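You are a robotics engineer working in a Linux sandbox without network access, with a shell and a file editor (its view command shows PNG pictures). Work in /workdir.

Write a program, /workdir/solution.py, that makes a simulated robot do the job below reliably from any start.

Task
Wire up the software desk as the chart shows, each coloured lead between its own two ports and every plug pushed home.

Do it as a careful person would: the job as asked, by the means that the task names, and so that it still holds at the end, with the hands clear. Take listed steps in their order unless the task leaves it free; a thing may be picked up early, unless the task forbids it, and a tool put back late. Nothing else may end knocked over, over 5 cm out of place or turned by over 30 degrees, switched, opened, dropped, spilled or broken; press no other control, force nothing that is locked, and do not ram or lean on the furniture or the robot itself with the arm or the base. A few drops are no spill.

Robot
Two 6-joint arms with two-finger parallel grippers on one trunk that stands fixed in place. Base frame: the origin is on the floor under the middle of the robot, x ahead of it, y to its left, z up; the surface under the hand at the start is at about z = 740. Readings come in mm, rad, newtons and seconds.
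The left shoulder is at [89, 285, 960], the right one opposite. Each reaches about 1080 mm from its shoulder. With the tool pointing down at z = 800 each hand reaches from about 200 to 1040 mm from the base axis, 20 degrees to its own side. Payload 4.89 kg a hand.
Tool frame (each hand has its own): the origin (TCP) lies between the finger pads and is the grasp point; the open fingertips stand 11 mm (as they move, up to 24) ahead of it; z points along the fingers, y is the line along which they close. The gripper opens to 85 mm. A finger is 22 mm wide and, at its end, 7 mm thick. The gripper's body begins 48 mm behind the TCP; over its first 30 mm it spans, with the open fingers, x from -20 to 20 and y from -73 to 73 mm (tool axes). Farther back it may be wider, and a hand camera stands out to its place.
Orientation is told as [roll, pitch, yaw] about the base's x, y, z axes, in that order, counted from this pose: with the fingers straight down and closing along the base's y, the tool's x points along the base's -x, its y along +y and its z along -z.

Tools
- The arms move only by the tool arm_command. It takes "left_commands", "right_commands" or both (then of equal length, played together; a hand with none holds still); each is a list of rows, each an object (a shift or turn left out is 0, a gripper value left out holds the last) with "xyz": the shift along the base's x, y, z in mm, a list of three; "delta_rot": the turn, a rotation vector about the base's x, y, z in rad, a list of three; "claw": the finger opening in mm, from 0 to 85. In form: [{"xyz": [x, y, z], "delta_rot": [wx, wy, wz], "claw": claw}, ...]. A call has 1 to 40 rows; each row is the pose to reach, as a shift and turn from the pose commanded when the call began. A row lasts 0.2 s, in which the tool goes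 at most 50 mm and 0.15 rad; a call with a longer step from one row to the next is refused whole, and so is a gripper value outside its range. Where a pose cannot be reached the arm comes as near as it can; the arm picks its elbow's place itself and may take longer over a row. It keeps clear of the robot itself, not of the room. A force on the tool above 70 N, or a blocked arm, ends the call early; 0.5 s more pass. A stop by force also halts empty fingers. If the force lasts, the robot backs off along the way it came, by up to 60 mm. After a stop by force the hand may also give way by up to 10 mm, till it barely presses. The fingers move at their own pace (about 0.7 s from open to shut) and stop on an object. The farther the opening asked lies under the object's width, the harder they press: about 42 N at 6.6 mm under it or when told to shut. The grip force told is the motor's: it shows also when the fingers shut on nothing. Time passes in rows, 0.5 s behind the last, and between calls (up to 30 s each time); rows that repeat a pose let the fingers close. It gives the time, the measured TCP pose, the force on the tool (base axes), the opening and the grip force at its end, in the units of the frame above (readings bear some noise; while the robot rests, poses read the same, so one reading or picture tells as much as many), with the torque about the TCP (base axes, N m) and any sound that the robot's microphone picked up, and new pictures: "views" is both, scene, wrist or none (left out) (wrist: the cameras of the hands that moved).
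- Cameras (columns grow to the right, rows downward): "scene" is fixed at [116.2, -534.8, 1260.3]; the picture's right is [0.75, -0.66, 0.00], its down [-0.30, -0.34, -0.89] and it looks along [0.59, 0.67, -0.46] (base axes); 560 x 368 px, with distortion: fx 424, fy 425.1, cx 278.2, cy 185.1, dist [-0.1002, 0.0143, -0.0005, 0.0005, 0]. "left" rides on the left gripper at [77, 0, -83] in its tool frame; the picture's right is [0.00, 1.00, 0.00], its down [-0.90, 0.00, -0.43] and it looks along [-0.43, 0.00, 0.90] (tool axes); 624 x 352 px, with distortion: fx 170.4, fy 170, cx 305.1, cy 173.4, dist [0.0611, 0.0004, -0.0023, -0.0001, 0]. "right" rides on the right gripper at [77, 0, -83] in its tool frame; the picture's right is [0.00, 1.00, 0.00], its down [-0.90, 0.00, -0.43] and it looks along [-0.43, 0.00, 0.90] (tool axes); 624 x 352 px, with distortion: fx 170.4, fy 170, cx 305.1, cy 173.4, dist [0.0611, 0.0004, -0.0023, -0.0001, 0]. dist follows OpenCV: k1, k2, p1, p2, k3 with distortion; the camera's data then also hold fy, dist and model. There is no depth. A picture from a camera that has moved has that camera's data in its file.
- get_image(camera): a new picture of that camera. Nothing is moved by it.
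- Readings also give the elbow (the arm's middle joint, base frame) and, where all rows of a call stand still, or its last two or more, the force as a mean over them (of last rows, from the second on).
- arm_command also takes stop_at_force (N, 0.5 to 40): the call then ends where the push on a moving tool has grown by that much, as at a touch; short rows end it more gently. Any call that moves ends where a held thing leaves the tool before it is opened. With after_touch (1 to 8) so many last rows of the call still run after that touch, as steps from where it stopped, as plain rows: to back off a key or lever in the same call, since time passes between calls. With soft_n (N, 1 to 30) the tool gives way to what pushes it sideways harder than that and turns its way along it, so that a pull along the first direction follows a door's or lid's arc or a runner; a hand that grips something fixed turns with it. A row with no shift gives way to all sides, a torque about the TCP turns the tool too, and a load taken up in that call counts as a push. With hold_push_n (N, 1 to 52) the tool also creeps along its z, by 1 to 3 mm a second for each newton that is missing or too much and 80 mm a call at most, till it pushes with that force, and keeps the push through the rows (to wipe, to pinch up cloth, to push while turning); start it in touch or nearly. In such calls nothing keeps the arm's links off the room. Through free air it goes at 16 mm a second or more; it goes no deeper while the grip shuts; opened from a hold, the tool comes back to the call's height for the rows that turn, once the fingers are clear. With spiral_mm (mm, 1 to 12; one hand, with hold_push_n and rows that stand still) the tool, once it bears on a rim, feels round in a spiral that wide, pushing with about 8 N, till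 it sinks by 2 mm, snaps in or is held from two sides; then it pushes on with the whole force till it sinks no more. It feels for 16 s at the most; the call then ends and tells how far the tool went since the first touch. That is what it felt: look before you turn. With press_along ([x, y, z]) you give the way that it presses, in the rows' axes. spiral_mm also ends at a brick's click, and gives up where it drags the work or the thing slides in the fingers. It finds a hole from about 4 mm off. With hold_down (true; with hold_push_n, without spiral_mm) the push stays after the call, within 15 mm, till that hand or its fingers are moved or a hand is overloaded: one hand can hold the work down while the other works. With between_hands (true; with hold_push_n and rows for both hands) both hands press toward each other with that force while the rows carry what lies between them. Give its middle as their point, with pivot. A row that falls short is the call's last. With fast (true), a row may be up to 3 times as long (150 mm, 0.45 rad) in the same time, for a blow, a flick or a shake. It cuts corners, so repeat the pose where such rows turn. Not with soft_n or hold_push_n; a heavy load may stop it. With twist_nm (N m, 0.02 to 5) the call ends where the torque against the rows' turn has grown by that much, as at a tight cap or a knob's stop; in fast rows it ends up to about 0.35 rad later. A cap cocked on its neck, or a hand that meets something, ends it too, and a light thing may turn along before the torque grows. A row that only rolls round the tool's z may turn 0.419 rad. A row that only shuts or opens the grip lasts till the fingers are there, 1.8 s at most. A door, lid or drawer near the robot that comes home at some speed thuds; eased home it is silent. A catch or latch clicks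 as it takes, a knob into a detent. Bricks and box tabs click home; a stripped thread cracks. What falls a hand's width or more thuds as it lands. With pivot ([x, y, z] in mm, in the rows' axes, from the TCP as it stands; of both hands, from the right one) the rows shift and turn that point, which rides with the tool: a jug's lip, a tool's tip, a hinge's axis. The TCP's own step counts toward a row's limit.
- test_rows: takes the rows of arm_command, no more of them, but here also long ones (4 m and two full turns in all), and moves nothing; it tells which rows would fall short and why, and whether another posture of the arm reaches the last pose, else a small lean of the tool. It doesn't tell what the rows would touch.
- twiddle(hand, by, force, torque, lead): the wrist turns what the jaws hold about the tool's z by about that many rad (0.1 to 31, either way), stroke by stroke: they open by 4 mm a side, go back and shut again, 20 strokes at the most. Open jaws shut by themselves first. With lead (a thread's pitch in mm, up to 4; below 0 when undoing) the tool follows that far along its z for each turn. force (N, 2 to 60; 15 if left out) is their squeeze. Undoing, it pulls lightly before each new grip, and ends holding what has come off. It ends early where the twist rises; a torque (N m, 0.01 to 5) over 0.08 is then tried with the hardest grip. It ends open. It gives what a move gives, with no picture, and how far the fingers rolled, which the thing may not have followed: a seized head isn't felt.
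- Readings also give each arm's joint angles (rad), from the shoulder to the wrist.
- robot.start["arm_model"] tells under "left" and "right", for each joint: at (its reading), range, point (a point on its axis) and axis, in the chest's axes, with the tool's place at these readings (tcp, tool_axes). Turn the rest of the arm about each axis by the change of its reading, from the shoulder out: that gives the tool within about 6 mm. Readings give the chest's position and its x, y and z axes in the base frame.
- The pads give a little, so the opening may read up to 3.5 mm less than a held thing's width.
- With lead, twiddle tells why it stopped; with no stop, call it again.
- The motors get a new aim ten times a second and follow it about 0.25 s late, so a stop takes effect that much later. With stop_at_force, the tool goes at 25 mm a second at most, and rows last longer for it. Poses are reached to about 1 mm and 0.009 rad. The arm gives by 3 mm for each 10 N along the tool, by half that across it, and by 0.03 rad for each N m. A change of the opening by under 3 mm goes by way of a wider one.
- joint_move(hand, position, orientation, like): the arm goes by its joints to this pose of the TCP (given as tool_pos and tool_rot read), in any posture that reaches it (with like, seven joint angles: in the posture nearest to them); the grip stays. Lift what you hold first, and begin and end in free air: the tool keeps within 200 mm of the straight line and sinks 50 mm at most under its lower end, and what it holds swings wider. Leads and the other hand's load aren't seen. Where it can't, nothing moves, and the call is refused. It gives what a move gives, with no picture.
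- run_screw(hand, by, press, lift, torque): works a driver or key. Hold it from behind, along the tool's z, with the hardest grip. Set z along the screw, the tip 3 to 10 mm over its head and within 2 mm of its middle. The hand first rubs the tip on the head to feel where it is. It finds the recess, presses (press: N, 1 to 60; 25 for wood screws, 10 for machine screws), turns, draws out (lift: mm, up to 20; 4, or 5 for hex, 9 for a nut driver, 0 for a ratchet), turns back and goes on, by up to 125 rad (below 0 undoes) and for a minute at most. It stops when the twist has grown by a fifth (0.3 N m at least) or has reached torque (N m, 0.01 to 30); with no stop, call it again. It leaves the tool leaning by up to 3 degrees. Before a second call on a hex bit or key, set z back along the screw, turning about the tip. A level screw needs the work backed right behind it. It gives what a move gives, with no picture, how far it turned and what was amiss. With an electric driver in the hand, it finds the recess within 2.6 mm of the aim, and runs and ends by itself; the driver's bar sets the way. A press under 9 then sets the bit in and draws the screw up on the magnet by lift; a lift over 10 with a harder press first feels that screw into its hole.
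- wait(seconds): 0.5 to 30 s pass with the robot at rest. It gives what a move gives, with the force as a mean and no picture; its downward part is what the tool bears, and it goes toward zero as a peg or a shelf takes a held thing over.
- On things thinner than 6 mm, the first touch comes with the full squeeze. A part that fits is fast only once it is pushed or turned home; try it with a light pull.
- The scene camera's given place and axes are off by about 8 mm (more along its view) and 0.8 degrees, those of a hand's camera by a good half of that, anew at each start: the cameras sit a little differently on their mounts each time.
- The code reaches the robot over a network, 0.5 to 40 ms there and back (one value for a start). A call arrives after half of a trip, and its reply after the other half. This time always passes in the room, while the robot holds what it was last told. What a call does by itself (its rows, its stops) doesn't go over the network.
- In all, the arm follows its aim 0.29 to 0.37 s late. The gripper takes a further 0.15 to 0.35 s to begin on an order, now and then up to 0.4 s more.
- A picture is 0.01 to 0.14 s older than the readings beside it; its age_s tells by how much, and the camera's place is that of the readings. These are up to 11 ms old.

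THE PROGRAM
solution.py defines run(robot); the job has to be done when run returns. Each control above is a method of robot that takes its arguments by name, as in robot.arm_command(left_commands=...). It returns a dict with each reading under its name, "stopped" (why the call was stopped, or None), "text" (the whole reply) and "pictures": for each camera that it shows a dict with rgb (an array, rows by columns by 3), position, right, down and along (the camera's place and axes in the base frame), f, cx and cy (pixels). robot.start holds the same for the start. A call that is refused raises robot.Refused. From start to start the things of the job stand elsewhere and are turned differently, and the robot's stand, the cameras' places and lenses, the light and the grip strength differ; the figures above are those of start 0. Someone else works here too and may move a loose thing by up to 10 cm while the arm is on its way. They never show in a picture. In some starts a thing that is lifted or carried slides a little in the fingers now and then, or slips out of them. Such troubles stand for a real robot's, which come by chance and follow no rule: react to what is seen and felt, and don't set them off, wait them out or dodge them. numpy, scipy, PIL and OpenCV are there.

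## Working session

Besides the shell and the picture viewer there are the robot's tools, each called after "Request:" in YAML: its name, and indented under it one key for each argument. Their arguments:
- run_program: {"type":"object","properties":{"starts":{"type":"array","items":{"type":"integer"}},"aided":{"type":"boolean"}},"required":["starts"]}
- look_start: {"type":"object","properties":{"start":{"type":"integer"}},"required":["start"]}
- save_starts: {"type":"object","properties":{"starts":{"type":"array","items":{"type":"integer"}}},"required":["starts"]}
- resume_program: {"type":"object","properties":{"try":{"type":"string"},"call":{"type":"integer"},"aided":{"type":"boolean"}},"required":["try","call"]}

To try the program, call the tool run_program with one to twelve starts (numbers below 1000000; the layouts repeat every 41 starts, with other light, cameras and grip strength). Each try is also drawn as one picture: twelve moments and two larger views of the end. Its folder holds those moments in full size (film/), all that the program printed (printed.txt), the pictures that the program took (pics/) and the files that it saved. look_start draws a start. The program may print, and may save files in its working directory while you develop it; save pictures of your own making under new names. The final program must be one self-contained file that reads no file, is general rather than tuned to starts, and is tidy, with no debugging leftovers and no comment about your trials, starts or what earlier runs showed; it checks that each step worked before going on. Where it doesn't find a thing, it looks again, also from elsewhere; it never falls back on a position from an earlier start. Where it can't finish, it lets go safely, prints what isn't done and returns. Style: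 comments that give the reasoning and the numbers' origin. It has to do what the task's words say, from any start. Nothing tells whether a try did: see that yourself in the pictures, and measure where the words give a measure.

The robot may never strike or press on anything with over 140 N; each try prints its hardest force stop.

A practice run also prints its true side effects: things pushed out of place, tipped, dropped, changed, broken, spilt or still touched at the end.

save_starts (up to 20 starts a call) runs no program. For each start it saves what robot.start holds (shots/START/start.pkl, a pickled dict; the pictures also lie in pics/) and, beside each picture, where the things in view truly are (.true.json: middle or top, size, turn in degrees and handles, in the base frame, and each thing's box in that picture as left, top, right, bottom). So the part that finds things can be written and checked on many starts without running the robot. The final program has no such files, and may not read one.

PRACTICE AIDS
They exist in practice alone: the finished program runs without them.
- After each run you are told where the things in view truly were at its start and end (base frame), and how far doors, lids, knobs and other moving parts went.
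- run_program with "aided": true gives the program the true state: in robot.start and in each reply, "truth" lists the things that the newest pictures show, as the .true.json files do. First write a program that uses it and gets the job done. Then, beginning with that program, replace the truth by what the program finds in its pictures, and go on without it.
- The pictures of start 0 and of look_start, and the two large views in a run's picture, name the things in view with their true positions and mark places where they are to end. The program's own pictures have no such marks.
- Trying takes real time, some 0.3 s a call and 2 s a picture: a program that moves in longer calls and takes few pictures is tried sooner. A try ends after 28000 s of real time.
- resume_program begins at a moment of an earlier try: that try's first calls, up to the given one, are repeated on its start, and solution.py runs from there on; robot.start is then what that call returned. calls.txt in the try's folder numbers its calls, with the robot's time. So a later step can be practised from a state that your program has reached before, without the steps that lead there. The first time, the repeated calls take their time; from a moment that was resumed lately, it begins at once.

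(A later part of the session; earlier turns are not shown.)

```bash
cd /workdir && cat src/4_plan.py
```

```text
# ---------------------------------------------------------------------------------------------------
# Choosing a grasp and an order. Costs share one scale: 1 is a nuisance, 10 a good chance of trouble.
# ---------------------------------------------------------------------------------------------------
IMPOSSIBLE = 100.0
FINGER = 7.0  # the thickness of a fingertip
PINCH_OPENING = CABLE + 7  # to come down astride a cable
LOW_GAP, HIGH_GAP = 0.5, CABLE + 0.4  # under the fingertips: just off the desk, or just over a cable on it
TOW_GAP = 7.0  # a towed cable passes over those on the desk, and falls gently from there
PARTING = 18.0  # the opening at which two plugs have rolled out from under the fingertips
WRIST = np.radians(150)  # the last joint turns by 175 degrees, and the arm's own swing takes up to 25 of them
ARM_BASE = {"left": np.array([60.0, 420.0]), "right": np.array([60.0, -420.0])}  # from the arm model


def beyond_gripper(points, pose, opening):
    """How far each point lies outside a box model of the gripper and its camera, and its tool x and y.

    The widths are those of the robot's description, filled in from pictures of the fingers. The
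    model only widens away from the fingertips, so it also holds for the way in along the fingers.
    """
    x, y, z = ((points - pose[0]) @ pose[1]).T
    half_y = np.interp(z, [-68, -27, -10, 13, 14, FINGERTIP], [65, *(opening / 2 + np.array([32, 16, 13, 8, FINGER]))])
    half_x = np.interp(z, [-80, -78, -16, -14, 13, 14], [38, 20, 20, 13.5, 13.5, PAD])
    half_x = np.where((x > 0) & (z < -60), 97, half_x)
    return np.max([abs(x) - half_x, abs(y) - half_y, z - FINGERTIP], axis=0), x, y


def overreach(side, place, tilt):
    """How far a place lies beyond easy reach. The arm is straight at 923 mm, and 4 mm later per degree of lean."""
    return np.linalg.norm(place[:2] - ARM_BASE[side]) - 900 - 4 * np.degrees(tilt)


def fingers_at(panel, spot, yaw, tilt, gap):
    """The tool pose whose pads are centred on spot, with their lower corner at gap above the desk."""
    axes = attitude(yaw, tilt)
    z = panel.desk_z + gap + FINGERTIP * np.cos(tilt) + PAD * np.sin(tilt)
    return spot - axes[:, 2] * (z - spot[2]) / np.cos(tilt), axes


def top_of(panel, plug):
    return plug.middle[2] + plug.height / 2 - panel.desk_z


class Grasp:
    """A way to take a plug from above.

    back is the way from the body's front to the pads' middle. The fingers lean by tilt, and do so
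    again at the port, more by the plug's dip, so that it is level there. They may come down turned by
    swivel against the plug, which they then turn into line as they shut. With a sweep they first come
    down shut, shifted by that much, and move in just over the plug, pushing a cable off it.
    """

    def __init__(self, back, tilt, gap, swivel, opening):
        self.back, self.tilt, self.gap, self.swivel, self.opening = back, tilt, gap, swivel, opening
        self.sweep, self.cost = None, IMPOSSIBLE

    def spot(self, plug):
        return plug.point(plug.length / 2 - self.back)

    def pose(self, panel, plug):
        return fingers_at(panel, self.spot(plug), plug.yaw + self.swivel, self.tilt, self.gap)

    def skimming_pose(self, panel, plug):
        highest = top_of(panel, plug) + plug.length / 2 * abs(np.sin(plug.dip))
        return fingers_at(panel, self.spot(plug), plug.yaw + self.swivel, 0.0, highest + 1)

    def home_pose(self, panel, plug, port, held_at):
        """The tool pose at which the plug is home in the port, if it was grasped with the TCP at held_at."""
        along, _, up = (held_at - self.spot(plug)) @ plug.moved(0, self.swivel).axes
        return panel.port(port) + (along - self.back) * panel.inward + up * UP, attitude(panel.yaw, self.tilt + plug.dip)


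class Obstacles:
    """What the gripper must keep clear of: devices and plugs for certain, cables if it can."""

    def __init__(self, panel, seated, loose, cables):
        self.panel, self.seated, self.loose, self.cables = panel, set(seated), loose, cables
        faces = [panel.point(*np.ix_(np.linspace(left, right, 25), [0], np.linspace(0, top, 14))).reshape(-1, 3)
                 for left, right, top, _ in DEVICES]
        self.crossing = lru_cache(maxsize=None)(self.crossing)
        self.fixed = np.concatenate(faces + [seated_plug(panel, port).edges(behind=SLEEVE) for port in seated])

    def solids_near(self, place, port):
        """All but the plug for this port. Other loose plugs count a little smaller, as a nudge does them no harm."""
        solids = np.concatenate([self.fixed] + [plug.edges(margin=-1.5) for other, plug in self.loose.items()
                                                if other != port and plug.fit > LEAST_FIT])
        return solids[np.linalg.norm(solids[:, :2] - place[:2], axis=1) < 150]

    def other_leads(self, colour):
        return np.concatenate([points for name, points in self.cables.items() if name != colour])

    def crossing(self, colour, other):
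        """Whether two leads cross. They are then often interlocked, and the first to be moved drags the other."""
        return bool(np.any(distance_to(self.cables[colour], self.cables[other]) < 5))

    def cables_near(self, plug):
        """The cable points round a plug, without the plug itself and the start of its own cable."""
        along, across, up = plug.local(self.cables[plug.colour])
        own = (abs(across) < plug.width / 2 + 5) & (along < plug.length / 2 + plug.tip + 5) & (up < plug.height / 2 + 6)
        points = np.concatenate([self.cables[plug.colour][~own], self.other_leads(plug.colour)])
        return points[np.linalg.norm(points - plug.middle, axis=1) < 75]

    @staticmethod
    def solid_cost(solids, pose, opening):
        """Poses are reached to 1 mm or so, and 8 N from above knock a seated plug out."""
        gap = beyond_gripper(solids, pose, opening)[0].min(initial=np.inf)
        return IMPOSSIBLE if gap < 2 else 3 * np.exp((2 - gap) / 3)

    def cable_cost(self, cables, pose, opening, gap, top):
        """The cost of the cables in the way when the fingers come down on something of height top.

        A point stands for about 1 mm of cable. Between the fingers it would be taken along. Under their
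        tips it keeps them 3.5 mm off the desk, which is the worse the flatter the thing is. Against
        their sides it is just bent away, which matters only close behind a seated plug.
        """
        outside, x, y = beyond_gripper(cables, pose, opening)
        _, out, height = self.panel.local(cables)
        reached = 0.1 + 0.9 * ramp(height, gap - 1, gap + 2) if gap > CABLE else 1.0
        between = reached * ramp(abs(y) - opening / 2, 2, -1) * ramp(abs(x), PAD + 4, PAD)
        under = reached * ramp(abs(y) - opening / 2, FINGER + 2, FINGER - 1) * ramp(abs(x), PAD + 2, PAD - 1)
        brushed = ramp(outside, 3, 0) * (0.06 + 0.4 * ramp(out, 70, 50) * (height > 10))
        landing = np.interp(top, [CABLE, 6.5, 10], [12, 8, 3]) * (1 - np.exp(-under.sum() / 5))
        return 0.7 * between.sum() + landing + brushed.sum()


def direct_grasp(obstacles, cables, port, side):
    """Of about a thousand ways to come straight down on a plug, the safest both there and at its port."""
    panel, plug = obstacles.panel, obstacles.loose[port]
    solids, port_solids = (obstacles.solids_near(place, port) for place in (plug.middle, panel.port(port)))
    top = top_of(panel, plug)
    best = Grasp(16.5, 0.0, LOW_GAP, 0.0, plug.width + 10)
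    # One that points at the robot is taken with the hand the other way round, only to be turned.
    backward = abs(plug.yaw) > WRIST
    tilts = np.radians([0] if backward else [0, 5, 10, 15, 21])
    # Held above the cables, the fingers need a tall, square plug and no swivel, or they ride over it as they shut.
    gaps = (LOW_GAP, HIGH_GAP) if plug.height > HIGH_GAP + 3 and plug.width != plug.height else (LOW_GAP,)
    # At 16.5 mm the pads stay 5.5 mm short of the face when the plug is home.
    for gap, back, tilt in product(gaps, np.arange(16.5, plug.length + 1, 3.0), tilts):
        # The length over which the pads' leaning lower edge overlaps the body's side by 2 mm.
        overlapping = (top - 2 - gap) / max(np.tan(tilt), 1e-3)
        contact = min(back + PAD, plug.length) - max(back - PAD, back + PAD - overlapping)
        grasp = Grasp(back, tilt, gap, 0.0, plug.width)
        place = grasp.pose(panel, plug)[0]
        home = grasp.home_pose(panel, plug, port, place)
        cost = (0.25 * (2 * PAD - contact) + (2 + 4 * ramp(plug.height, 10, 8)) * (gap > LOW_GAP)
                + obstacles.solid_cost(port_solids, home, plug.width) * (not plug.on_edge and not backward)
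                + 0.4 * max(0, overreach(side, place, tilt), overreach(side, home[0], tilt))
                + 0.3 * max(0, np.degrees(tilt + plug.dip) - 25))
        if contact < 9 or cost >= best.cost:
            continue
        for swivel, play in product(np.radians([0, 10, -10, 20, -20] if gap == LOW_GAP else [0]), (10, 14, 6)):
            opening = KINDS[plug.kind][0] + play + 2 * PAD * np.tan(abs(swivel))
            grasp = Grasp(back, tilt, gap, swivel + np.pi * backward, opening)
            grasp.cost = cost + 0.2 * abs(np.degrees(swivel)) + {10: 0, 14: 0.3, 6: 1.5}[play]
            if grasp.cost < best.cost:
                pose = grasp.pose(panel, plug)
                grasp.cost += obstacles.solid_cost(solids, pose, opening)
                grasp.cost += obstacles.cable_cost(cables, pose, opening, gap, top)
                best = min(best, grasp, key=lambda g: g.cost)
    return best


def sweeping_grasp(obstacles, cables, port, side):
    """A grasp that first pushes aside the cable that lies over the plug, or None if there is no such."""
    panel, plug = obstacles.panel, obstacles.loose[port]
    top = top_of(panel, plug)
    along, across, _ = plug.local(cables)
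    height = panel.local(cables)[2]
    near = (abs(along + 4) < plug.length / 2 + 8) & (abs(across) < plug.width / 2 + 10)
    covering = cables[near & (height > top - 1), :2]
    if len(covering) < 4:
        return None
    # Where that cable slopes down beside the plug it is drawn along as well.
    swept = near & (height > CABLE + 1)
    grasp = direct_grasp(obstacles, cables[~swept], port, side)
    course = np.linalg.svd(covering - covering.mean(0))[2][0]
    place, axes = grasp.skimming_pose(panel, plug)
    solids, high = obstacles.solids_near(place, port), cables[height > top - 2]
    entries = []
    for way, turn in product((12, 17, 22, 28, 35, 43), np.radians(np.arange(0, 360, 22.5))):
        outward = heading(plug.yaw + turn)
        glancing = abs(outward[:2] @ course)
        if glancing < 0.75:
            pose = place + way * outward, axes
            # Pushed toward the rear the cable is best out of the way: it then can't hang on the tip.
            cost = (0.08 * way + 4 * glancing - np.cos(turn) + np.sum(ramp(beyond_gripper(high, pose, 0)[0], 4, 1))
                    + max(obstacles.solid_cost(solids, (place + part * way * outward, axes), 0) for part in (0, 0.5, 1)))
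            entries.append((cost, way * outward))
    cost, grasp.sweep = min(entries, key=lambda entry: entry[0])
    grasp.cost += 5 + cost
    return grasp


def best_grasp(obstacles, port, side):
    cables = obstacles.cables_near(obstacles.loose[port])
    direct = direct_grasp(obstacles, cables, port, side)
    sweeping = sweeping_grasp(obstacles, cables, port, side) if direct.cost > 6 else None
    return sweeping if sweeping and sweeping.cost < direct.cost else direct


def way_from_under(obstacles, plug, grasp):
    """How far a grasped plug must be drawn back before it can rise without taking anything along on its front."""
    pushed_forward = grasp.sweep is not None and grasp.sweep @ plug.ahead < -3
    cleared = grasp.sweep is not None and not pushed_forward
    along, across, up = plug.local(np.concatenate([obstacles.fixed] + [obstacles.cables_near(plug)] * (not cleared)))
    pads, end = plug.length / 2 - grasp.back + PAD, plug.length / 2 + plug.tip
    over = (abs(across) < plug.width / 2 + 2) & (up > 2) & (along > pads - 2 * PAD * pushed_forward) & (along < end + 2)
    return end + 5 - max(pads, along[over].min()) if over.sum() > 2 else 0.0


def expected_cable(panel, ends):
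    """The course of a lead between two (u, out): two legs of 152 mm that meet in a bend of 22 mm radius."""
    left, right = sorted(ends)
    middle, half = (left[0] + right[0]) / 2, (right[0] - left[0]) / 2
    bend = (left[1] + right[1]) / 2 + np.sqrt(max(152 ** 2 - (half - 22) ** 2, 0))
    corners = np.array([left, (middle - 22, bend), (middle, bend + 25), (middle + 22, bend), right])
    u, out = (np.interp(np.linspace(0, 4, 100), range(5), values) for values in corners.T)
    return panel.point(u, out, 15)


def closing_in(obstacles, end, plug):
    """How far the plug for the port end moves sideways toward this plug when it is seated."""
    start, u = (obstacles.panel.local(each.middle)[0] for each in (obstacles.loose[end], plug))
    return (PORT_U[end] - start) * np.sign(u - start)


def under_ports(u, out, ports):
    """How surely (0 to 1) plugs in these ports keep the gripper from a plug at this place.

    A seated plug stands out by 42 mm with its sleeve, at a height where the gripper is 2 x 27 mm wide.
    """
    return ramp(abs(u - PORT_U[list(ports)]).min(initial=np.inf), 42, 30) * ramp(out, 68, 48)


def burial(obstacles, end, plug):
    """How surely seating the plug for the port end leaves this one under a seated plug.

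    Leads are stiff: the other end comes along toward the devices by up to half the way, unless the
    two are drawn apart, and the plugs of a crossed lead by about a quarter.
    """
    u, out, _ = obstacles.panel.local(plug.middle)
    drawn_in = max(obstacles.panel.local(obstacles.loose[end].middle)[1] - 16, 0)
    if COLOUR_AT[end] == plug.colour:
        share = 0.1 + 0.45 * ramp(closing_in(obstacles, end, plug), -130, 0)
    else:
        share = 0.25 * obstacles.crossing(COLOUR_AT[end], plug.colour)
    return under_ports(u, out - share * drawn_in, obstacles.seated | {end} if share else {end})


def hindrance(obstacles, colour, newly_seated, plug):
    """What the lead of this colour is expected to cost a loose plug, once newly_seated of its ends are in."""
    panel, loose = obstacles.panel, obstacles.loose
    out = panel.local(plug.middle)[1]
    cost = sum(14 * burial(obstacles, end, plug) for end in newly_seated)  # it has to be moved away first
    if colour == plug.colour:
        for end in newly_seated:
            # One end moved toward the other shoves it along; moved away, it only swings it.
            toward = closing_in(obstacles, end, plug)
            cost += 10 * ramp(toward, -20, 40) + 2 * ramp(out, 70, 40) * ramp(-toward, 0, 100)
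        return cost
    plugged = [end for end in CHART[colour] if end in newly_seated or end in obstacles.seated]
    if newly_seated:
        ends = [(PORT_U[end], 40.0) if end in plugged or end not in loose
                else panel.local(loose[end].point(-25))[:2] for end in CHART[colour]]
        points, doubt = expected_cable(panel, ends), 4 + 0.08 * out  # friction leaves the bend 20 mm off or so
    else:
        points, doubt = obstacles.cables[colour], 0.0
    miss = distance_to(plug.point([-8, 0, 8]), points).min() - plug.width / 2
    spread = np.hypot(6, doubt)
    cost += (14 if plugged else 4) * (6 / spread) ** 0.7 * np.exp(-0.5 * (max(miss, 0) / spread) ** 2)
    # A lead that is taken from under another hooks round it, and its other end is thrown about.
    own = obstacles.cables[plug.colour]
    near = own[np.linalg.norm(own - plug.middle, axis=1) < 140]
    cost += 4 * bool(plugged) * ramp(distance_to(near, points).min(initial=np.inf), 20, 5)
    if obstacles.crossing(colour, plug.colour):  # dragged along, two loose plugs are often pushed together
        travel = sum(np.linalg.norm(panel.port(end) - loose[end].middle) for end in newly_seated)
        cost += travel * (0.03 if all(end in loose for end in CHART[plug.colour]) else 0.01)
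    return cost


def next_port(obstacles, costs_now):
    """The port to begin with in the order that lets the leads hinder each other least."""
    loose, hinders = frozenset(obstacles.loose), lru_cache(maxsize=None)(partial(hindrance, obstacles))

    def beginning_with(port, waiting):
        done, plug = loose - waiting, obstacles.loose[port]
        return sum(hinders(colour, done.intersection(CHART[colour]), plug) for colour in CHART) + cheapest(waiting - {port})

    @lru_cache(maxsize=None)
    def cheapest(waiting):
        return min((beginning_with(port, waiting) for port in waiting), default=0.0)

    return min(costs_now, key=lambda port: costs_now[port] + beginning_with(port, loose))


def crowding(obstacles, port, plug):
    """The cost of leaving the plug for port at this place: it wants 25 mm of bare desk round it, away from the ports."""
    u, out, _ = obstacles.panel.local(plug.middle)
    if not (DESK_U[0] + 10 < u < DESK_U[1] - 10 and out < DESK_OUT - 30):
        return IMPOSSIBLE
    others = np.concatenate([obstacles.other_leads(plug.colour), obstacles.solids_near(plug.middle, port)])
    room = distance_to(plug.point([-10, 0, 15]), others).min()
    too_far = min(max(overreach(side, place, 0) for place in (plug.middle, obstacles.panel.port(port))) for side in SIDES)
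    return (10 * ramp(room - plug.width / 2, 25, 3) + 30 * ramp(out, 85, 45) + 10 * ramp(out, 200, DESK_OUT - 30)
            + 10 * ramp(too_far, 30, 150) + 10 * ramp(abs(plug.yaw), WRIST - 0.5, WRIST))


def free_place(obstacles, port, plug, next_in=None):
    """A place close by where a held plug can be laid down in the open, also once the port next_in has its plug."""
    turn = 0.0
    if abs(plug.yaw) > WRIST:  # a quarter turn, the way that straightens its cable
        trail = follow_cable(plug, obstacles.cables[plug.colour], 200)
        turn = np.copysign(np.pi / 2, trail[-1][1] - plug.yaw)
    other, = set(CHART[plug.colour]) - {port}
    other_end = obstacles.loose[other].middle if other in obstacles.loose else obstacles.panel.port(other)

    def cost(place):
        apart = (place.middle - other_end) @ obstacles.panel.along * np.sign(port - other)  # below 0 the lead is crossed
        later = 0.0 if next_in is None else hindrance(obstacles, COLOUR_AT[next_in], {next_in}, place)
        return (crowding(obstacles, port, place) + later + 20 * ramp(apart, 45, 0)
                + 0.06 * np.linalg.norm(place.middle - plug.middle))

    ways = product((0, 25, 50, 75, 100), np.radians(np.arange(0, 360, 30)))
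    return min((plug.moved(way * heading(yaw), turn) for way, yaw in ways), key=cost)


def folded(yaw):
    """Of a heading and its opposite, the one toward the devices. It keeps the hand's camera away from them."""
    return (yaw + np.pi / 2) % np.pi - np.pi / 2


def pinches(obstacles, port, side, tried):
    """The places to pinch the cable of a loose plug, best first, as (cost, spot, heading, way to the plug)."""
    panel, plug = obstacles.panel, obstacles.loose[port]
    own, others = obstacles.cables[plug.colour], obstacles.other_leads(plug.colour)
    found, length, last = [], 0.0, plug.middle
    for spot, yaw in follow_cable(plug, own, 135):  # farther along, the rest of the lead leaves no room to tow
        length, last = length + np.linalg.norm(spot - last), spot
        pose = fingers_at(panel, spot, folded(yaw), 0.0, LOW_GAP)
        strand = (abs((own - spot) @ heading(yaw + np.pi / 2)) < 5.5) & (own[:, 2] < spot[2] + 10)
        cables = np.concatenate([own[~strand], others])
        cost = (obstacles.solid_cost(obstacles.solids_near(spot, port), pose, PINCH_OPENING)
                + obstacles.cable_cost(cables, pose, PINCH_OPENING, LOW_GAP, CABLE)
                + 0.4 * max(0, overreach(side, spot, 0)) + 0.02 * length
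                + sum(8 * ramp(np.linalg.norm(spot - place), 25, 10) for place in tried))
        if length > plug.length / 2 + SLEEVE + PAD:
            found.append((cost, spot, yaw, length))
    return sorted(found, key=lambda pinch: pinch[0])


def best_tow(obstacles, port, side, tried):
    """Where to pinch the cable of an awkward plug, and where to draw it so that the plug comes into the open.

    Returns the cost and the tool poses of both. The plug trails after the fingers on its length of cable.
    """
    panel, plug = obstacles.panel, obstacles.loose[port]
    others = obstacles.other_leads(plug.colour)
    anchors = [panel.port(end) for end in CHART[plug.colour] if end in obstacles.seated]
    best = IMPOSSIBLE, None, None
    for pinch_cost, spot, yaw, length in pinches(obstacles, port, side, tried)[:8]:
        for way, turn in product((35, 55, 80, 105), np.radians(np.arange(-112.5, 113, 22.5))):
            goal = spot - way * heading(yaw + turn)
            towed_yaw = np.arctan2(*(plug.middle - goal)[1::-1])
            reach = min(np.linalg.norm(plug.middle - spot), np.linalg.norm(plug.middle - goal))
            towed = Plug(plug.colour, plug.kind, goal + reach * heading(towed_yaw), towed_yaw)
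            taut = any(length + np.linalg.norm(goal - anchor) > LEAD - 50 for anchor in anchors)
            u, out, _ = panel.local(goal)
            on_desk = DESK_U[0] < u < DESK_U[1] and out < DESK_OUT - 50
            if taut or not on_desk or np.linalg.norm(towed.middle - plug.middle) < 20:
                continue
            # Ploughing through a lead that arches over the desk draws it tight against the fingers.
            ploughed = (distance_to(others, np.linspace(spot, goal, 8)[2:]) < PAD) & (panel.local(others)[2] > TOW_GAP)
            cost = (pinch_cost + 0.02 * way + 0.6 * crowding(obstacles, port, towed)
                    + 0.4 * max(0, overreach(side, goal, 0)) + min(8, 0.1 * ploughed.sum()))
            if not anchors:  # the rest of the lead is pushed ahead, and shall not go over the desk's edge
                cost += 2 + 6 * ramp(out, 170, DESK_OUT - 50)
            if cost < best[0]:
                goal_yaw = np.clip(folded(yaw) + folded(towed_yaw - yaw), -WRIST, WRIST)
                pose = fingers_at(panel, goal, goal_yaw, 0.0, TOW_GAP)
                cost += obstacles.solid_cost(obstacles.solids_near(goal, port), pose, 2 * PINCH_OPENING)
                best = min(best, (cost, fingers_at(panel, spot, folded(yaw), 0.0, LOW_GAP), pose), key=lambda tow: tow[0])
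    return best


def best_parting(obstacles, port, tried):
    """Where to set the shut fingertips to part a plug from another that lies along it: the cost and the pose."""
    panel, plug = obstacles.panel, obstacles.loose[port]
    best = IMPOSSIBLE, None
    for other, behind in product(obstacles.loose.values(), (0, 6, 12)):
        along, across, _ = plug.local(other.middle)
        crack = abs(across) - (plug.width + other.width) / 2
        if other is plug or other.fit < LEAST_FIT or abs(along) > plug.length or crack > FINGER + 3:
            continue
        spot = plug.point(along / 2 - behind, np.sign(across) * (plug.width + crack) / 2)
        pose = fingers_at(panel, spot, folded(plug.yaw + folded(other.yaw - plug.yaw) / 2), 0.0, LOW_GAP)
        cost = (0.1 * behind + obstacles.solid_cost(obstacles.fixed, pose, PARTING)
                + obstacles.cable_cost(obstacles.other_leads(plug.colour), pose, 0, plug.height, plug.height)
                + sum(3 * (np.linalg.norm(spot - place) < 15) for place in tried))
        best = min(best, (cost, pose), key=lambda parting: parting[0])
    return best
```

```bash
cd /workdir && cat src/5_robot.py
```

```text
# ---------------------------------------------------------------------------------------------------
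# Moving the hands. A pose is a pair: the TCP's place and the tool's axes.
# ---------------------------------------------------------------------------------------------------
GENTLE = 5.0  # ends a guarded move: ten times the force's noise, and less than pulls a plug out
PUSH = 20.0  # a plug takes about 10 N to go home


def turn_between(start, end):
    return Rotation.from_matrix(end @ start.T).as_rotvec()


def turned(axes, turn):
    return Rotation.from_rotvec(turn).as_matrix() @ axes


def shifted(pose, shift):
    return pose[0] + shift, pose[1]


def withdrawn(pose, way):
    """The pose drawn back along the fingers."""
    return shifted(pose, -way * pose[1][:, 2])


class Hand:
    """One hand's readings and its aim: the pose last commanded, from which a call's rows count."""

    def __init__(self, side, reply):
        self.side = side
        self.read(reply)
        self.aim = self.pose

    def read(self, reply):
        self.pose = tool_pose(reply, self.side)
        self.place, self.width = self.pose[0], reply[self.side + "_width"]
        self.force = np.array(reply[self.side + "_wrist_force"], float)

    def holds(self, plug):
        """Whether the shut fingers are still on the plug's body; its sleeve is 3 mm or more thinner."""
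        return self.width > plug.width - 2

    def path(self, poses, step):
        """The way through the poses, cut into rows well inside the limits of 50 mm and 0.15 rad."""
        path = [self.aim]
        for goal, goal_axes in poses:
            place, axes = path[-1]
            turn = turn_between(axes, goal_axes)
            count = int(np.ceil(max(np.linalg.norm(goal - place) / step, np.linalg.norm(turn) / 0.12, 1)))
            path += [(place + k / count * (goal - place), turned(axes, k / count * turn)) for k in range(1, count + 1)]
        return path[1:]

    def row(self, pose):
        return {"xyz": (pose[0] - self.aim[0]).tolist(), "delta_rot": turn_between(self.aim[1], pose[1]).tolist()}

    def aim_at(self, goal, trust):
        """Take goal as the aim, moved toward the measured pose by the share trust."""
        self.aim = goal[0] + trust * (self.place - goal[0]), turned(goal[1], trust * turn_between(goal[1], self.pose[1]))


class Robot:
    """Moves by absolute poses, and keeps what the microphone picks up."""

    def __init__(self, robot):
        self.robot, self.reply, self.heard = robot, robot.start, []
        self.hands = {side: Hand(side, robot.start) for side in SIDES}

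    def command(self, **arguments):
        self.reply = self.robot.arm_command(**arguments)
        for line in re.findall(r"heard:(.*)", self.reply["text"]):
            self.heard += re.findall(r"snap|pop", line)
        for hand in self.hands.values():
            hand.read(self.reply)

    def move(self, ways, claw=None, step=40.0, trust=0.4, **options):
        """Take each hand of ways ({hand: poses}) through its poses. True if all of them got there.

        claw is an opening for the first hand. The commanded pose is never told, so in free air the
        aim is drawn toward the readings by the share trust, which keeps it from drifting.
        """
        paths = {hand: hand.path(poses, step) for hand, poses in ways.items()}
        count = max(map(len, paths.values())) + 1  # one row at rest, for the arm's lag
        for first in range(0, count, 40):
            parts = {hand: [path[min(k, len(path) - 1)] for k in range(first, min(first + 40, count))]
                     for hand, path in paths.items()}
            rows = {hand.side + "_commands": [hand.row(pose) for pose in part] for hand, part in parts.items()}
            if claw is not None:
                next(iter(rows.values()))[0]["claw"] = float(claw)
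            self.command(**rows, **options)
            short = any(np.linalg.norm(hand.place - part[-1][0]) > 10 for hand, part in parts.items())
            failed = short or bool(self.reply["stopped"])
            for hand, part in parts.items():
                hand.aim_at(part[-1], 1.0 if failed else trust)
            if failed:
                return False
        return True

    def settle(self, hand, pose, free_along, within):
        """Correct the 1 or 2 mm that friction in the joints leaves, except along the way that comes next."""
        for _ in range(3):
            error = pose[0] - hand.place
            if np.linalg.norm(error - (error @ free_along) * free_along) < within:
                break
            hand.aim = hand.place, hand.aim[1]
            self.move({hand: [pose]}, trust=0.0, stop_at_force=GENTLE)

    def grip(self, hand, opening):
        self.command(**{hand.side + "_commands": [{"claw": float(min(opening, 85))}, {}, {}]})

    def push(self, hand, direction, spiral):
        """Press along direction, feeling round for the hole. True if a plug was heard to snap home."""
        before = len(self.heard)
        self.command(**{hand.side + "_commands": [{}] * 3}, hold_push_n=PUSH, spiral_mm=spiral,
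                     press_along=direction.tolist())
        hand.aim = hand.pose
        return self.heard[before:][-1:] == ["snap"]
```

```bash
cd /workdir && cat src/6_job.py; cat dev.py
```

```text
# ---------------------------------------------------------------------------------------------------
# The job
# ---------------------------------------------------------------------------------------------------
TRAVEL_HEIGHT = 155.0  # of the TCP; the fingertips then clear the tallest device by 25 mm
HOVER = 50.0  # from this far above its grasp a plug is in full view of the hand's camera
CARRY_LIFT = 28.0  # above the ports, so that a carried plug passes over the seated ones
TIP_GAP = 5.0  # between a plug's tip and the face when the push begins
MOST_TRIES = 12  # steps of any kind for each plug
DETOUR = 7.0  # the cost of a step that only makes a plug easier to grasp

# Camera places (u, out, height, yaw, tilt) of the left and the right hand.
# For the calibration the ports are seen from near, from both sides and from above.
CALIBRATION = [((130, 170, 170, 0, 25), (450, 170, 170, 0, 25)),
               ((150, 160, 130, 30, 40), (470, 160, 130, 30, 40)),
               ((110, 160, 130, -30, 40), (430, 160, 130, -30, 40)),
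               ((130, 105, 190, 0, 6), (450, 105, 190, 0, 6))]
# Cables run mostly toward the devices, so views side by side tell their heights.
SURVEY = [((150, 280, 255), (440, 280, 255)), ((40, 110, 255), (370, 150, 255)), ((210, 150, 255), (540, 110, 255))]
# If a plug is missing: closer, and from the desk's ends.
SEARCH = [((150, 80, 200), (440, 80, 200)), ((-10, 200, 220), (600, 200, 220))]
# An idle hand waits high up on its own side, out of the other's reach.
PARKED = {side: (np.array([520.0, y, DESK_Z + 340]), FINGERS_DOWN) for side, y in zip(SIDES, (480, -480))}


class Job:
    def __init__(self, robot):
        self.robot = Robot(robot)
        self.hands = list(self.robot.hands.values())
        self.panel = self.mounts = None
        self.placed = set()  # ports where a plug was left, and has been seen ever since
        self.latched = set()  # those of them whose plug is known to be home
        self.pops = 0  # how many of the pops heard have been looked into
        self.tries = dict.fromkeys(COLOUR_AT, 0)
        self.misses = dict.fromkeys(COLOUR_AT, 0)  # failed grasps since the plug was last moved
        self.touched = []  # where leads were towed or parted, so that what didn't help isn't repeated

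    # ----- looking -----

    def look(self, poses, **options):
        """Take both hands to their poses and return the reply with their pictures."""
        self.robot.move({hand: [pose] for hand, pose in zip(self.hands, poses)}, views="wrist", **options)
        return self.robot.reply

    def desk_views(self, stations):
        replies = [self.look([self.panel.camera_pose(*place) for place in station]) for station in stations]
        return [DeskView(reply, side, self.panel, self.mounts[side]) for reply in replies for side in SIDES]

    def find_devices(self):
        """Find the panel and calibrate the cameras, from another place if the first gives no sure answer."""
        for x, y in ((660, 0), (600, 100), (700, -100), (560, 0)):
            reply = self.look([(np.array([x, y + aside, DESK_Z + 190]), attitude(0, np.radians(35)))
                               for aside in (170, -170)])
            views = [View(reply, side) for side in SIDES]
            panel, score = max(map(find_panel, views), key=lambda found: found[1])
            if score < 0.55:  # the devices give 0.7 or more
                continue
            panel, mounts, _, _ = calibrate(views, panel, dict.fromkeys(SIDES, np.zeros(6)), (14,))
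            for station in CALIBRATION:
                reply = self.look([panel.camera_pose(*place) for place in station])
                views += [View(reply, side) for side in SIDES]
            self.panel, self.mounts, count, miss = calibrate(views, panel, mounts, (14, 6, 3))
            if count >= 10 and miss < 0.35:  # a good fit has about 25 sightings a camera and misses by 0.15 px
                return True
        self.panel = None
        return False

    def in_port(self, views, port):
        """Whether a plug stands in this port. An empty port fits at 0 or less, a taken one at 0.65 or more."""
        home = seated_plug(self.panel, port)
        plug = refit(views, home)
        along, across, up = home.local(plug.middle)
        return plug.fit > 0.3 and abs(across) < 6 and abs(up) < 8 and along > -home.tip

    def survey(self):
        """Look at the desk, check the placed plugs, and find the loose plugs and the cables."""
        views = self.desk_views(SURVEY)
        gone = {port for port in self.placed if not self.in_port(views, port)}
        pops = self.robot.heard.count("pop")
        if pops - self.pops > len(gone & self.latched):
            self.latched = set()  # one has come loose but still hangs in its port, which pictures can't tell
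        self.placed, self.latched, self.pops = self.placed - gone, self.latched - gone, pops
        for stations in ([], SEARCH):
            views += self.desk_views(stations)
            for view, port in product(views, self.placed):
                view.blank(seated_plug(self.panel, port))
            loose = {}
            for colour, ends in CHART.items():
                ports = [port for port in ends if port not in self.placed]
                loose.update(find_loose_plugs(views, self.panel, colour, ports) if ports else {})
            if sum(plug.fit > LEAST_FIT for plug in loose.values()) + len(self.placed) == len(PORTS):
                break
        ends = {**loose, **{port: seated_plug(self.panel, port) for port in self.placed}}
        cables = mend_cables(find_cables(views, self.panel), ends.values())
        for port, other in (pair for ports in CHART.values() for pair in permutations(ports)):
            stand_in = port not in ends and other in ends and hidden_plug(port, ends[other], cables)
            if stand_in:
                loose[port] = stand_in
        return Obstacles(self.panel, self.placed, loose, cables)

    # ----- moving one hand -----

    def approach(self, hand, pose, opening):
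        """Bring the hand over a pose while the other makes room; returns its view from there, or None."""
        other, = (h for h in self.hands if h is not hand)
        hover = withdrawn(pose, HOVER)
        above = shifted(hover, (self.panel.desk_z + TRAVEL_HEIGHT - hover[0][2]) * UP)
        if not (self.robot.move({hand: [above], other: [PARKED[other.side]]}, claw=opening)
                and self.robot.move({hand: [hover]}, step=20, views="wrist")):
            return None
        return DeskView(self.robot.reply, hand.side, self.panel, self.mounts[hand.side])

    def sweep(self, hand, plug, grasp):
        """Push the cable off the plug with shut fingers, then open them there, which holds it aside."""
        robot, skimming = self.robot, grasp.skimming_pose(self.panel, plug)
        entry = shifted(skimming, grasp.sweep)
        if not robot.move({hand: [withdrawn(entry, 35)]}, claw=0, step=10):
            return False
        robot.move({hand: [entry]}, step=4, stop_at_force=GENTLE)
        robot.settle(hand, entry, grasp.sweep / np.linalg.norm(grasp.sweep), 0.6)
        if not robot.move({hand: [skimming]}, step=3, trust=0.0, stop_at_force=GENTLE):
            return False
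        robot.settle(hand, skimming, UP, 0.8)
        robot.grip(hand, grasp.opening)
        return True

    def come_down(self, hand, pose):
        """Go to just above a pose and get well centred on it."""
        near = withdrawn(pose, 14)
        arrived = self.robot.move({hand: [near]}, step=5, stop_at_force=GENTLE)
        if arrived:
            self.robot.settle(hand, near, UP, 0.8)
        return arrived

    def take(self, hand, pose, width, slack):
        """Go the last bit down and shut the fingers, unless something kept them more than slack too high."""
        for last in (False, True):
            if not self.robot.move({hand: [pose]}, step=2.5, trust=0.0, stop_at_force=GENTLE):
                hand.aim = hand.pose  # they have landed on a cable, and shall not press on it
            if last or hand.place[2] - pose[0][2] < 1.5:
                break
            self.robot.grip(hand, width + 2)  # closer together they may slip off it
        if hand.place[2] - pose[0][2] > slack:
            return False
        self.robot.grip(hand, 0)
        return True

    def leave(self, hand, opening):
        """Open the fingers just enough and draw them out along their length, then up to travel height."""
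        self.robot.grip(hand, opening)
        clear = withdrawn(hand.aim, 45)
        upright = attitude(np.arctan2(-clear[1][0, 1], clear[1][1, 1]), 0.0)
        poses = [clear, (np.append(clear[0][:2], max(clear[0][2], self.panel.desk_z + TRAVEL_HEIGHT)), upright)]
        for _ in range(4):
            if self.robot.move({hand: poses}, step=15, stop_at_force=GENTLE):
                return
            # A taut cable clings to a finger. It drops off once the hand goes a little the way it pulls.
            pull = np.append(hand.force[:2], 0)
            give = 20 * pull / max(np.linalg.norm(pull), 2.0)
            self.robot.move({hand: [shifted(hand.pose, give)]}, step=5, stop_at_force=GENTLE)
            poses = [(np.append(hand.place[:2], poses[-1][0][2]), upright)]

    def carry(self, hand, poses, force=GENTLE):
        """Move with a held plug, stopping if its lead catches. True if it got there still in the fingers."""
        width = hand.width
        return self.robot.move({hand: poses}, stop_at_force=force) and hand.width > 0.65 * width

    # ----- the steps of the work -----

    def pick(self, hand, port, plug, grasp):
        """Grasp a loose plug. Returns it as last seen, and what went wrong or None."""
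        panel = self.panel
        view = self.approach(hand, grasp.pose(panel, plug), grasp.opening)
        if view is None:
            return plug, "the hand did not get over it"
        seen = resting(panel, refit([view], plug))
        moved = np.linalg.norm((seen.middle - plug.middle)[:2]) > 5
        # The hand's own shadow can hide a plug, so one that is found there a second time is trusted.
        if (seen.fit < 0.25 or moved and seen.fit > SURE_FIT) and not self.misses[port]:
            return plug, "it no longer lay where it was seen"
        plug = seen if seen.fit > plug.fit - 0.05 and not moved else plug
        pose = grasp.pose(panel, plug)
        in_place = self.come_down(hand, pose) if grasp.sweep is None else self.sweep(hand, plug, grasp)
        if not (in_place and self.take(hand, pose, plug.width, top_of(panel, plug) - grasp.gap - 2)):
            return plug, "something was in the fingers' way"
        # The pads read a plug's width to 0.4 mm, and a cable caught beside it adds 2 mm or more. Where no
        # cable is near, a square body may read up to its diagonal, as its lead's twist can roll it.
        excess = 0.42 * plug.width if plug.width == plug.height and grasp.cost < 5 else 1.2
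        if -1.2 < hand.width - plug.width < excess:
            return plug, None
        if abs(hand.width - plug.height) < 1.2:  # the pictures were wrong about the side it lies on
            middle = plug.middle + (plug.width - plug.height) / 2 * UP
            return Plug(plug.colour, plug.kind, middle, plug.yaw, not plug.on_edge, plug.dip), None
        return plug, f"the fingers closed on {hand.width} mm"

    def connect(self, hand, obstacles, port, grasp, next_in=None):
        """Take a loose plug and push it home in its port. Returns what went wrong, or None.

        It is laid down in the open instead if it can't go in as it is held, or is to make room at the port next_in.
        """
        panel = self.panel
        plug, trouble = self.pick(hand, port, obstacles.loose[port], grasp)
        self.misses[port] = self.misses[port] + 1 if trouble else 0
        if trouble:
            return trouble
        held = hand.pose
        home = grasp.home_pose(panel, plug, port, hand.place)
        ready = shifted(home, -(plug.tip + TIP_GAP) * panel.inward)
        over = shifted(ready, CARRY_LIFT * UP - 12 * panel.inward)
        freed = shifted(withdrawn(held, 2), -way_from_under(obstacles, plug, grasp) * plug.ahead)
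        lifted = withdrawn(freed, over[0][2] - freed[0][2])
        # It is turned toward the devices only when far enough out for its tip to pass their faces.
        turned_in = lifted[0] - max(0, panel.local(over[0])[1] + 10 - panel.local(lifted[0])[1]) * panel.inward, home[1]
        if not self.carry(hand, [withdrawn(held, 2), freed, lifted]):
            trouble = "its lead caught as it was lifted"
        elif next_in is None and not plug.on_edge and abs(grasp.swivel) < np.pi / 2:
            if not self.carry(hand, [turned_in, over]):
                trouble = "its lead caught on the way"
            elif self.insert(hand, plug, port, ready):
                return None
            else:
                trouble = "it did not snap home"
                self.robot.move({hand: [ready, over]}, step=15)
        if not hand.holds(plug):
            return "it slipped from the fingers"
        self.lay_down(hand, plug, held, free_place(obstacles, port, plug, next_in))
        return trouble

    def insert(self, hand, plug, port, ready):
        """Push the held plug home from the pose ready. True if it snapped.

        The push tips the hand forward by 3 or 4 degrees, and a plug that points down by 5 jams, so it
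        sets out with its nose up. The second try, with a wider spiral, allows for a slide in the fingers.
        """
        robot, inward = self.robot, self.panel.inward
        tip = self.panel.port(port) - TIP_GAP * inward
        for spiral, nose_up in ((4, 3), (9, 8)):
            turn = np.radians(nose_up) * self.panel.along
            start = tip + turned(ready[0] - tip, turn), turned(ready[1], turn)
            if not self.carry(hand, [shifted(start, -6 * inward), start]):
                return False
            self.placed.add(port)  # even if it slips from the fingers it may stay there, which the next look will tell
            robot.settle(hand, start, inward, 0.5)
            if robot.push(hand, inward, spiral):
                self.latched.add(port)
                return True
            if not hand.holds(plug):
                return False
            robot.move({hand: [shifted(hand.pose, ((start[0] - hand.place) @ inward) * inward)]}, step=5)
        return False

    def lay_down(self, hand, plug, held, place):
        """Put a plug that was grasped at the pose held down at another place, where it can be grasped afresh."""
        turn = (place.yaw - plug.yaw) * UP
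        pose = place.middle + turned(held[0] - plug.middle, turn) + UP, turned(held[1], turn)
        if plug.on_edge:
            # Rolled by 50 degrees it is past its balance and falls flat. The wrist leans to its own side,
            # and the fingers stay high enough for the lower one to open.
            roll = np.radians(50) * heading(folded(place.yaw)) * (-1 if hand.side == "left" else 1)
            lift = (plug.height / 2 * np.cos(np.radians(50)) + (plug.width / 2 + 12) * np.sin(np.radians(50))
                    - plug.height / 2)
            pose = place.middle + turned(pose[0] - place.middle, roll) + lift * UP, turned(pose[1], roll)
        self.carry(hand, [(np.append(pose[0][:2], max(hand.place[2], pose[0][2] + 15)), pose[1])], 2 * GENTLE)
        self.robot.move({hand: [pose]}, step=4, stop_at_force=GENTLE)

    def tow(self, hand, port, pinch, goal):
        """Pinch a cable and draw it to the goal, low over the desk, so that its plug slides into the open."""
        self.touched.append(pinch[0] - FINGERTIP * UP)
        # A cable sinks into the pads and reads 1.3 to 3.5 mm; two cables read twice that.
        if not (self.approach(hand, pinch, PINCH_OPENING) and self.come_down(hand, pinch)
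                and self.take(hand, pinch, CABLE, 2) and 0.8 < hand.width < 2 * CABLE + 1):
            return "the fingers did not close on its cable"
        self.carry(hand, [withdrawn(pinch, TOW_GAP), goal])
        self.misses[port] = 0
        return None

    def part(self, hand, port, pose):
        """Open the fingertips on the crack between two plugs, which rolls them apart, until they pass between them."""
        self.touched.append(pose[0] - FINGERTIP * UP)
        if not self.approach(hand, pose, 0):
            return "the hand did not get over it"
        for _ in range(3):
            self.robot.grip(hand, 0)
            if not self.come_down(hand, withdrawn(pose, 5)):
                return "something was in the fingers' way"
            through = self.robot.move({hand: [pose]}, step=1.5, trust=0.0, stop_at_force=GENTLE - 2)
            if not through:
                self.robot.move({hand: [withdrawn(hand.pose, -1.5)]}, trust=0.0)  # about 5 N, as the arm gives
            self.robot.grip(hand, PARTING)
            if through:
                break
            self.robot.move({hand: [withdrawn(pose, 20)]}, step=10)
        self.misses[port] = 0
        return None

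    def take_seated(self, hand, port):
        """Grasp a plug in its port just as it would be held had it come from the desk. True if it is held."""
        plug = seated_plug(self.panel, port)
        pose = fingers_at(self.panel, plug.point(plug.length / 2 - 21), plug.yaw, np.radians(15),
                          PORT_HEIGHT - plug.height / 2)
        return (self.approach(hand, pose, plug.width + 10) and self.come_down(hand, pose)
                and self.take(hand, pose, plug.width, 3) and hand.holds(plug))

    def press_home(self, hand, port):
        """Grasp a plug that stands in its port but may not be latched, push it, and try it with a light pull."""
        inward, plug = self.panel.inward, seated_plug(self.panel, port)
        if not self.take_seated(hand, port):
            return "the fingers did not close on it at its port"
        if not self.robot.push(hand, inward, 2):
            home = hand.pose
            if self.robot.move({hand: [shifted(home, -8 * inward)]}, step=0.5, stop_at_force=GENTLE - 2):
                ready = shifted(home, -(plug.tip + TIP_GAP) * inward)
                return None if self.insert(hand, plug, port, ready) else "it did not snap home"
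            self.robot.push(hand, inward, 2)
        self.latched.add(port)
        return None

    def unplug(self, hand, obstacles, port):
        """Pull a seated plug straight out and lay it down in the open, to get at one that lies under it."""
        inward, plug = self.panel.inward, seated_plug(self.panel, port)
        if not self.take_seated(hand, port):
            return f"the plug over it, at {PORTS[port][0]}, could not be grasped"
        held = hand.pose
        self.latched.discard(port)
        self.robot.move({hand: [shifted(held, -(plug.tip + 2 * TIP_GAP) * inward)]}, step=2, stop_at_force=PUSH)
        self.pops = self.robot.heard.count("pop")
        if (held[0] - hand.place) @ inward < plug.tip or not hand.holds(plug):
            return f"the plug over it, at {PORTS[port][0]}, did not come out"
        self.placed.discard(port)
        self.carry(hand, [shifted(hand.aim, CARRY_LIFT * UP - 20 * inward)])
        lying = plug.moved((plug.height / 2 - PORT_HEIGHT) * UP - 70 * inward)
        self.lay_down(hand, plug, held, free_place(obstacles, port, lying))
        return None

    def hand_for(self, *places):
        return min(self.hands, key=lambda hand: max(overreach(hand.side, place, 0) for place in places))

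    def plan(self, obstacles, port):
        """The cheapest next step for a loose plug, as its cost, the hand and a function that takes the step."""
        plug, steps = obstacles.loose[port], [(IMPOSSIBLE, None, None)]
        if plug.fit > LEAST_FIT:
            hand = self.hand_for(plug.middle, self.panel.port(port))
            grasp = best_grasp(obstacles, port, hand.side)
            # A grasp that has failed is worse than it looks.
            steps.append((grasp.cost + 5 * self.misses[port], hand, partial(self.connect, hand, obstacles, port, grasp)))
        if steps[-1][0] > DETOUR:
            hand = self.hand_for(plug.middle)
            cost, *poses = best_tow(obstacles, port, hand.side, self.touched)
            steps.append((DETOUR + cost, hand, partial(self.tow, hand, port, *poses)))
            cost, pose = best_parting(obstacles, port, self.touched)
            steps.append((DETOUR + cost, hand, partial(self.part, hand, port, pose)))
            u, out, _ = self.panel.local(plug.middle)
            if under_ports(u, out, self.latched) > 0.3:  # undoing work is the last resort, once other steps have failed
                above = min(self.latched, key=lambda seated: abs(PORT_U[seated] - u))
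                hand = self.hand_for(self.panel.port(above))
                cost = max(6, 15 - 3 * self.tries[port])
                steps.append((DETOUR + cost, hand, partial(self.unplug, hand, obstacles, above)))
        return min(steps, key=lambda step: step[0])

    def choose(self, obstacles):
        """The port to work on next, the hand and the step; None if there is nothing that can be done."""
        for port in sorted(self.placed - self.latched):
            if self.tries[port] < MOST_TRIES:
                hand = self.hand_for(self.panel.port(port))
                return port, hand, partial(self.press_home, hand, port)
        plans = {port: self.plan(obstacles, port) for port in obstacles.loose if self.tries[port] < MOST_TRIES}
        # A plug that is doubtful or awkward may be freed by moving the others, so it waits if it can.
        delays = {port: 0.7 * cost + 0.5 * self.tries[port] + 10 * max(0, SURE_FIT - obstacles.loose[port].fit)
                  for port, (cost, _, _) in plans.items() if cost < IMPOSSIBLE}
        if not delays:
            return None
        port = next_port(obstacles, delays)
        for other in delays if plans[port][2].func == self.connect else ():
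            # A plug that this one would bury is dealt with first, while that is still easy.
            if other != port and burial(obstacles, port, obstacles.loose[other]) > 0.3:
                _, hand, step = plans[other]
                only_aside = step.func == self.connect and self.tries[other] < 2
                return other, hand, partial(step, next_in=port) if only_aside else step
        return port, *plans[port][1:]

    def wire_up(self):
        if not self.find_devices():
            print("The devices were not found.")
            return
        idle = 0
        while idle < 3:  # fresh pictures may show a way that the last ones didn't
            obstacles = self.survey()
            if len(self.latched) == len(PORTS):
                return
            choice = self.choose(obstacles)
            idle = 0 if choice else idle + 1
            if choice:
                port, hand, step = choice
                self.tries[port] += 1
                trouble = step()
                self.leave(hand, hand.width + 8)
                if trouble:
                    print(f"The {COLOUR_AT[port]} plug for {PORTS[port][0]}: {trouble}.")

    def let_go(self):
        """Lower what a hand may hold onto the desk, and leave it there."""
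        for hand in self.hands:
            if self.panel and self.panel.local(hand.place)[2] < TRAVEL_HEIGHT - 5:
                low = np.append(hand.place[:2], self.panel.desk_z + FINGERTIP + TOW_GAP), hand.pose[1]
                self.robot.move({hand: [low]}, step=4, stop_at_force=GENTLE)
                self.leave(hand, hand.width + 8)

    def finish(self):
        self.look(PARKED.values())
        missing = [f"{COLOUR_AT[port]} to {PORTS[port][0]}" for port in sorted(set(COLOUR_AT) - self.latched)]
        print("Not done: " + ", ".join(missing) + "." if missing else "All twelve plugs are home.")


def run(robot):
    job = Job(robot)
    try:
        job.wire_up()
    except robot.Refused as refusal:
        print(f"The robot refused a move: {refusal}")
        job.let_go()
    job.finish()


# ================= DEV ONLY =================
import pickle, time, traceback, builtins
_lines=[]
def print(*a):
    t=' '.join(map(str,a));_lines.append(t)
    if t.startswith(('The ','SUMM','Not done','Trace','X')): builtins.print(t[-600:])
class _Spy:
    def __init__(s, robot):
        s.r=robot; s.start=robot.start; s.Refused=robot.Refused; s.log=[]; s.n=0
    def arm_command(s, **a):
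        r=s.r.arm_command(**a); s.n+=1
        q={k:v for k,v in r.items() if k!='pictures'}
        q['pictures']={c:{**p,'rgb':cv2.imencode('.png',np.asarray(p['rgb']))[1]} for c,p in r['pictures'].items()}
        q['args']=a; q['n']=s.n; s.log.append(q)
        ex=[l for l in r['text'].split('\n') if l.startswith(('heard','stopped','the left tool','the right tool','row ')) or 'short' in l]
        ex=[l.replace('; the commanded pose is now the measured one','').replace('it sank and bears again, or is held from two sides','sank') for l in ex]
        if ex: print('     #%d'%s.n,' | '.join(ex)[:260])
        return r
def _wrap(cls,name,after):
    f=getattr(cls,name)
    def g(self,*a,**k):
        r=f(self,*a,**k); after(self,r,*a,**k); return r
    setattr(cls,name,g)
def _loc(j,p): return '(%d,%d,%d)'%tuple(np.round(j.panel.local(p)))
_rounds=[]
def _sv(j,r):
    _rounds.append((j.robot.robot.n,set(j.placed),{k:(p.colour,p.kind,p.middle,p.yaw,p.on_edge,p.dip) for k,p in r.loose.items()}))
    print('#%d r%d t=%d seated'%(j.robot.robot.n,len(_rounds)-1,j.robot.reply['clock']),sorted(j.placed),'loose',' '.join('%d:%.2f'%(k,p.fit) for k,p in r.loose.items()))
_wrap(Job,'survey',_sv)
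_c=Job.connect
def _connect(j,hand,ob,port,g,next_in=None):
    plug=ob.loose[port]
    print('  connect' if next_in is None else '  ASIDE for %d:'%next_in,port,plug.colour,hand.side,_loc(j,plug.middle),'yaw %d %s| gap %.1f sweep %s back %.1f tilt %d sw %d open %d cost %.1f'%(np.degrees(plug.yaw),'EDGE'*plug.on_edge+('DIP%d'%np.degrees(plug.dip))*bool(abs(plug.dip)>.02),g.gap,None if g.sweep is None else g.sweep[:2].round(),g.back,round(np.degrees(g.tilt)),round(np.degrees(g.swivel)),g.opening,g.cost))
    return _c(j,hand,ob,port,g,next_in)
Job.connect=_connect
_wrap(Job,'take',lambda j,r,h,pose,w,s:print('    take #%d'%j.robot.robot.n,r,'off',np.round(h.place-pose[0],1),'w',h.width,'F',j.robot.reply[h.side+'_wrist_force']))
_wrap(Job,'tow',lambda j,r,h,p,a,b:print('  TOW',p,_loc(j,a[0]),_loc(j,b[0]),r))
_wrap(Job,'part',lambda j,r,h,p,a:print('  PART',p,_loc(j,a[0]),r))
_wrap(Job,'unplug',lambda j,r,h,o,p:print('  UNPLUG',p,r))
_wrap(Job,'press_home',lambda j,r,h,p:print('  PRESS',p,r))
_wrap(Job,'insert',lambda j,r,h,plug,port,ready:print('    insert #%d'%j.robot.robot.n,r,'past home',np.round(h.place-ready[0]-(plug.tip+5)*j.panel.inward,1),'w',h.width))
_wrap(Job,'find_devices',lambda j,r:print('panel',j.panel.pose.round(3) if j.panel else None))
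_run=run
def run(robot):
    spy=_Spy(robot); jobs=[]
    init=Job.__init__
    def keep(self,r): init(self,r); jobs.append(self)
    Job.__init__=keep
    t=time.time()
    try: _run(spy)
    except Exception: print(traceback.format_exc())
    finally:
        Job.__init__=init
        j=jobs[0]
        print('SUMMARY seated %d tries %s tows %d pops %d clock %d real %d cpu %d'%(len(j.latched),{k:v for k,v in j.tries.items() if v>1},len(j.touched),j.robot.heard.count('pop'),j.robot.reply['clock'],time.time()-t,time.process_time()))
        open('dev.txt','w').write('\n'.join(_lines)+'\n')
        pickle.dump((spy.log,j.panel.pose if j.panel else None,j.mounts,_rounds),open('log.pkl','wb'))
```

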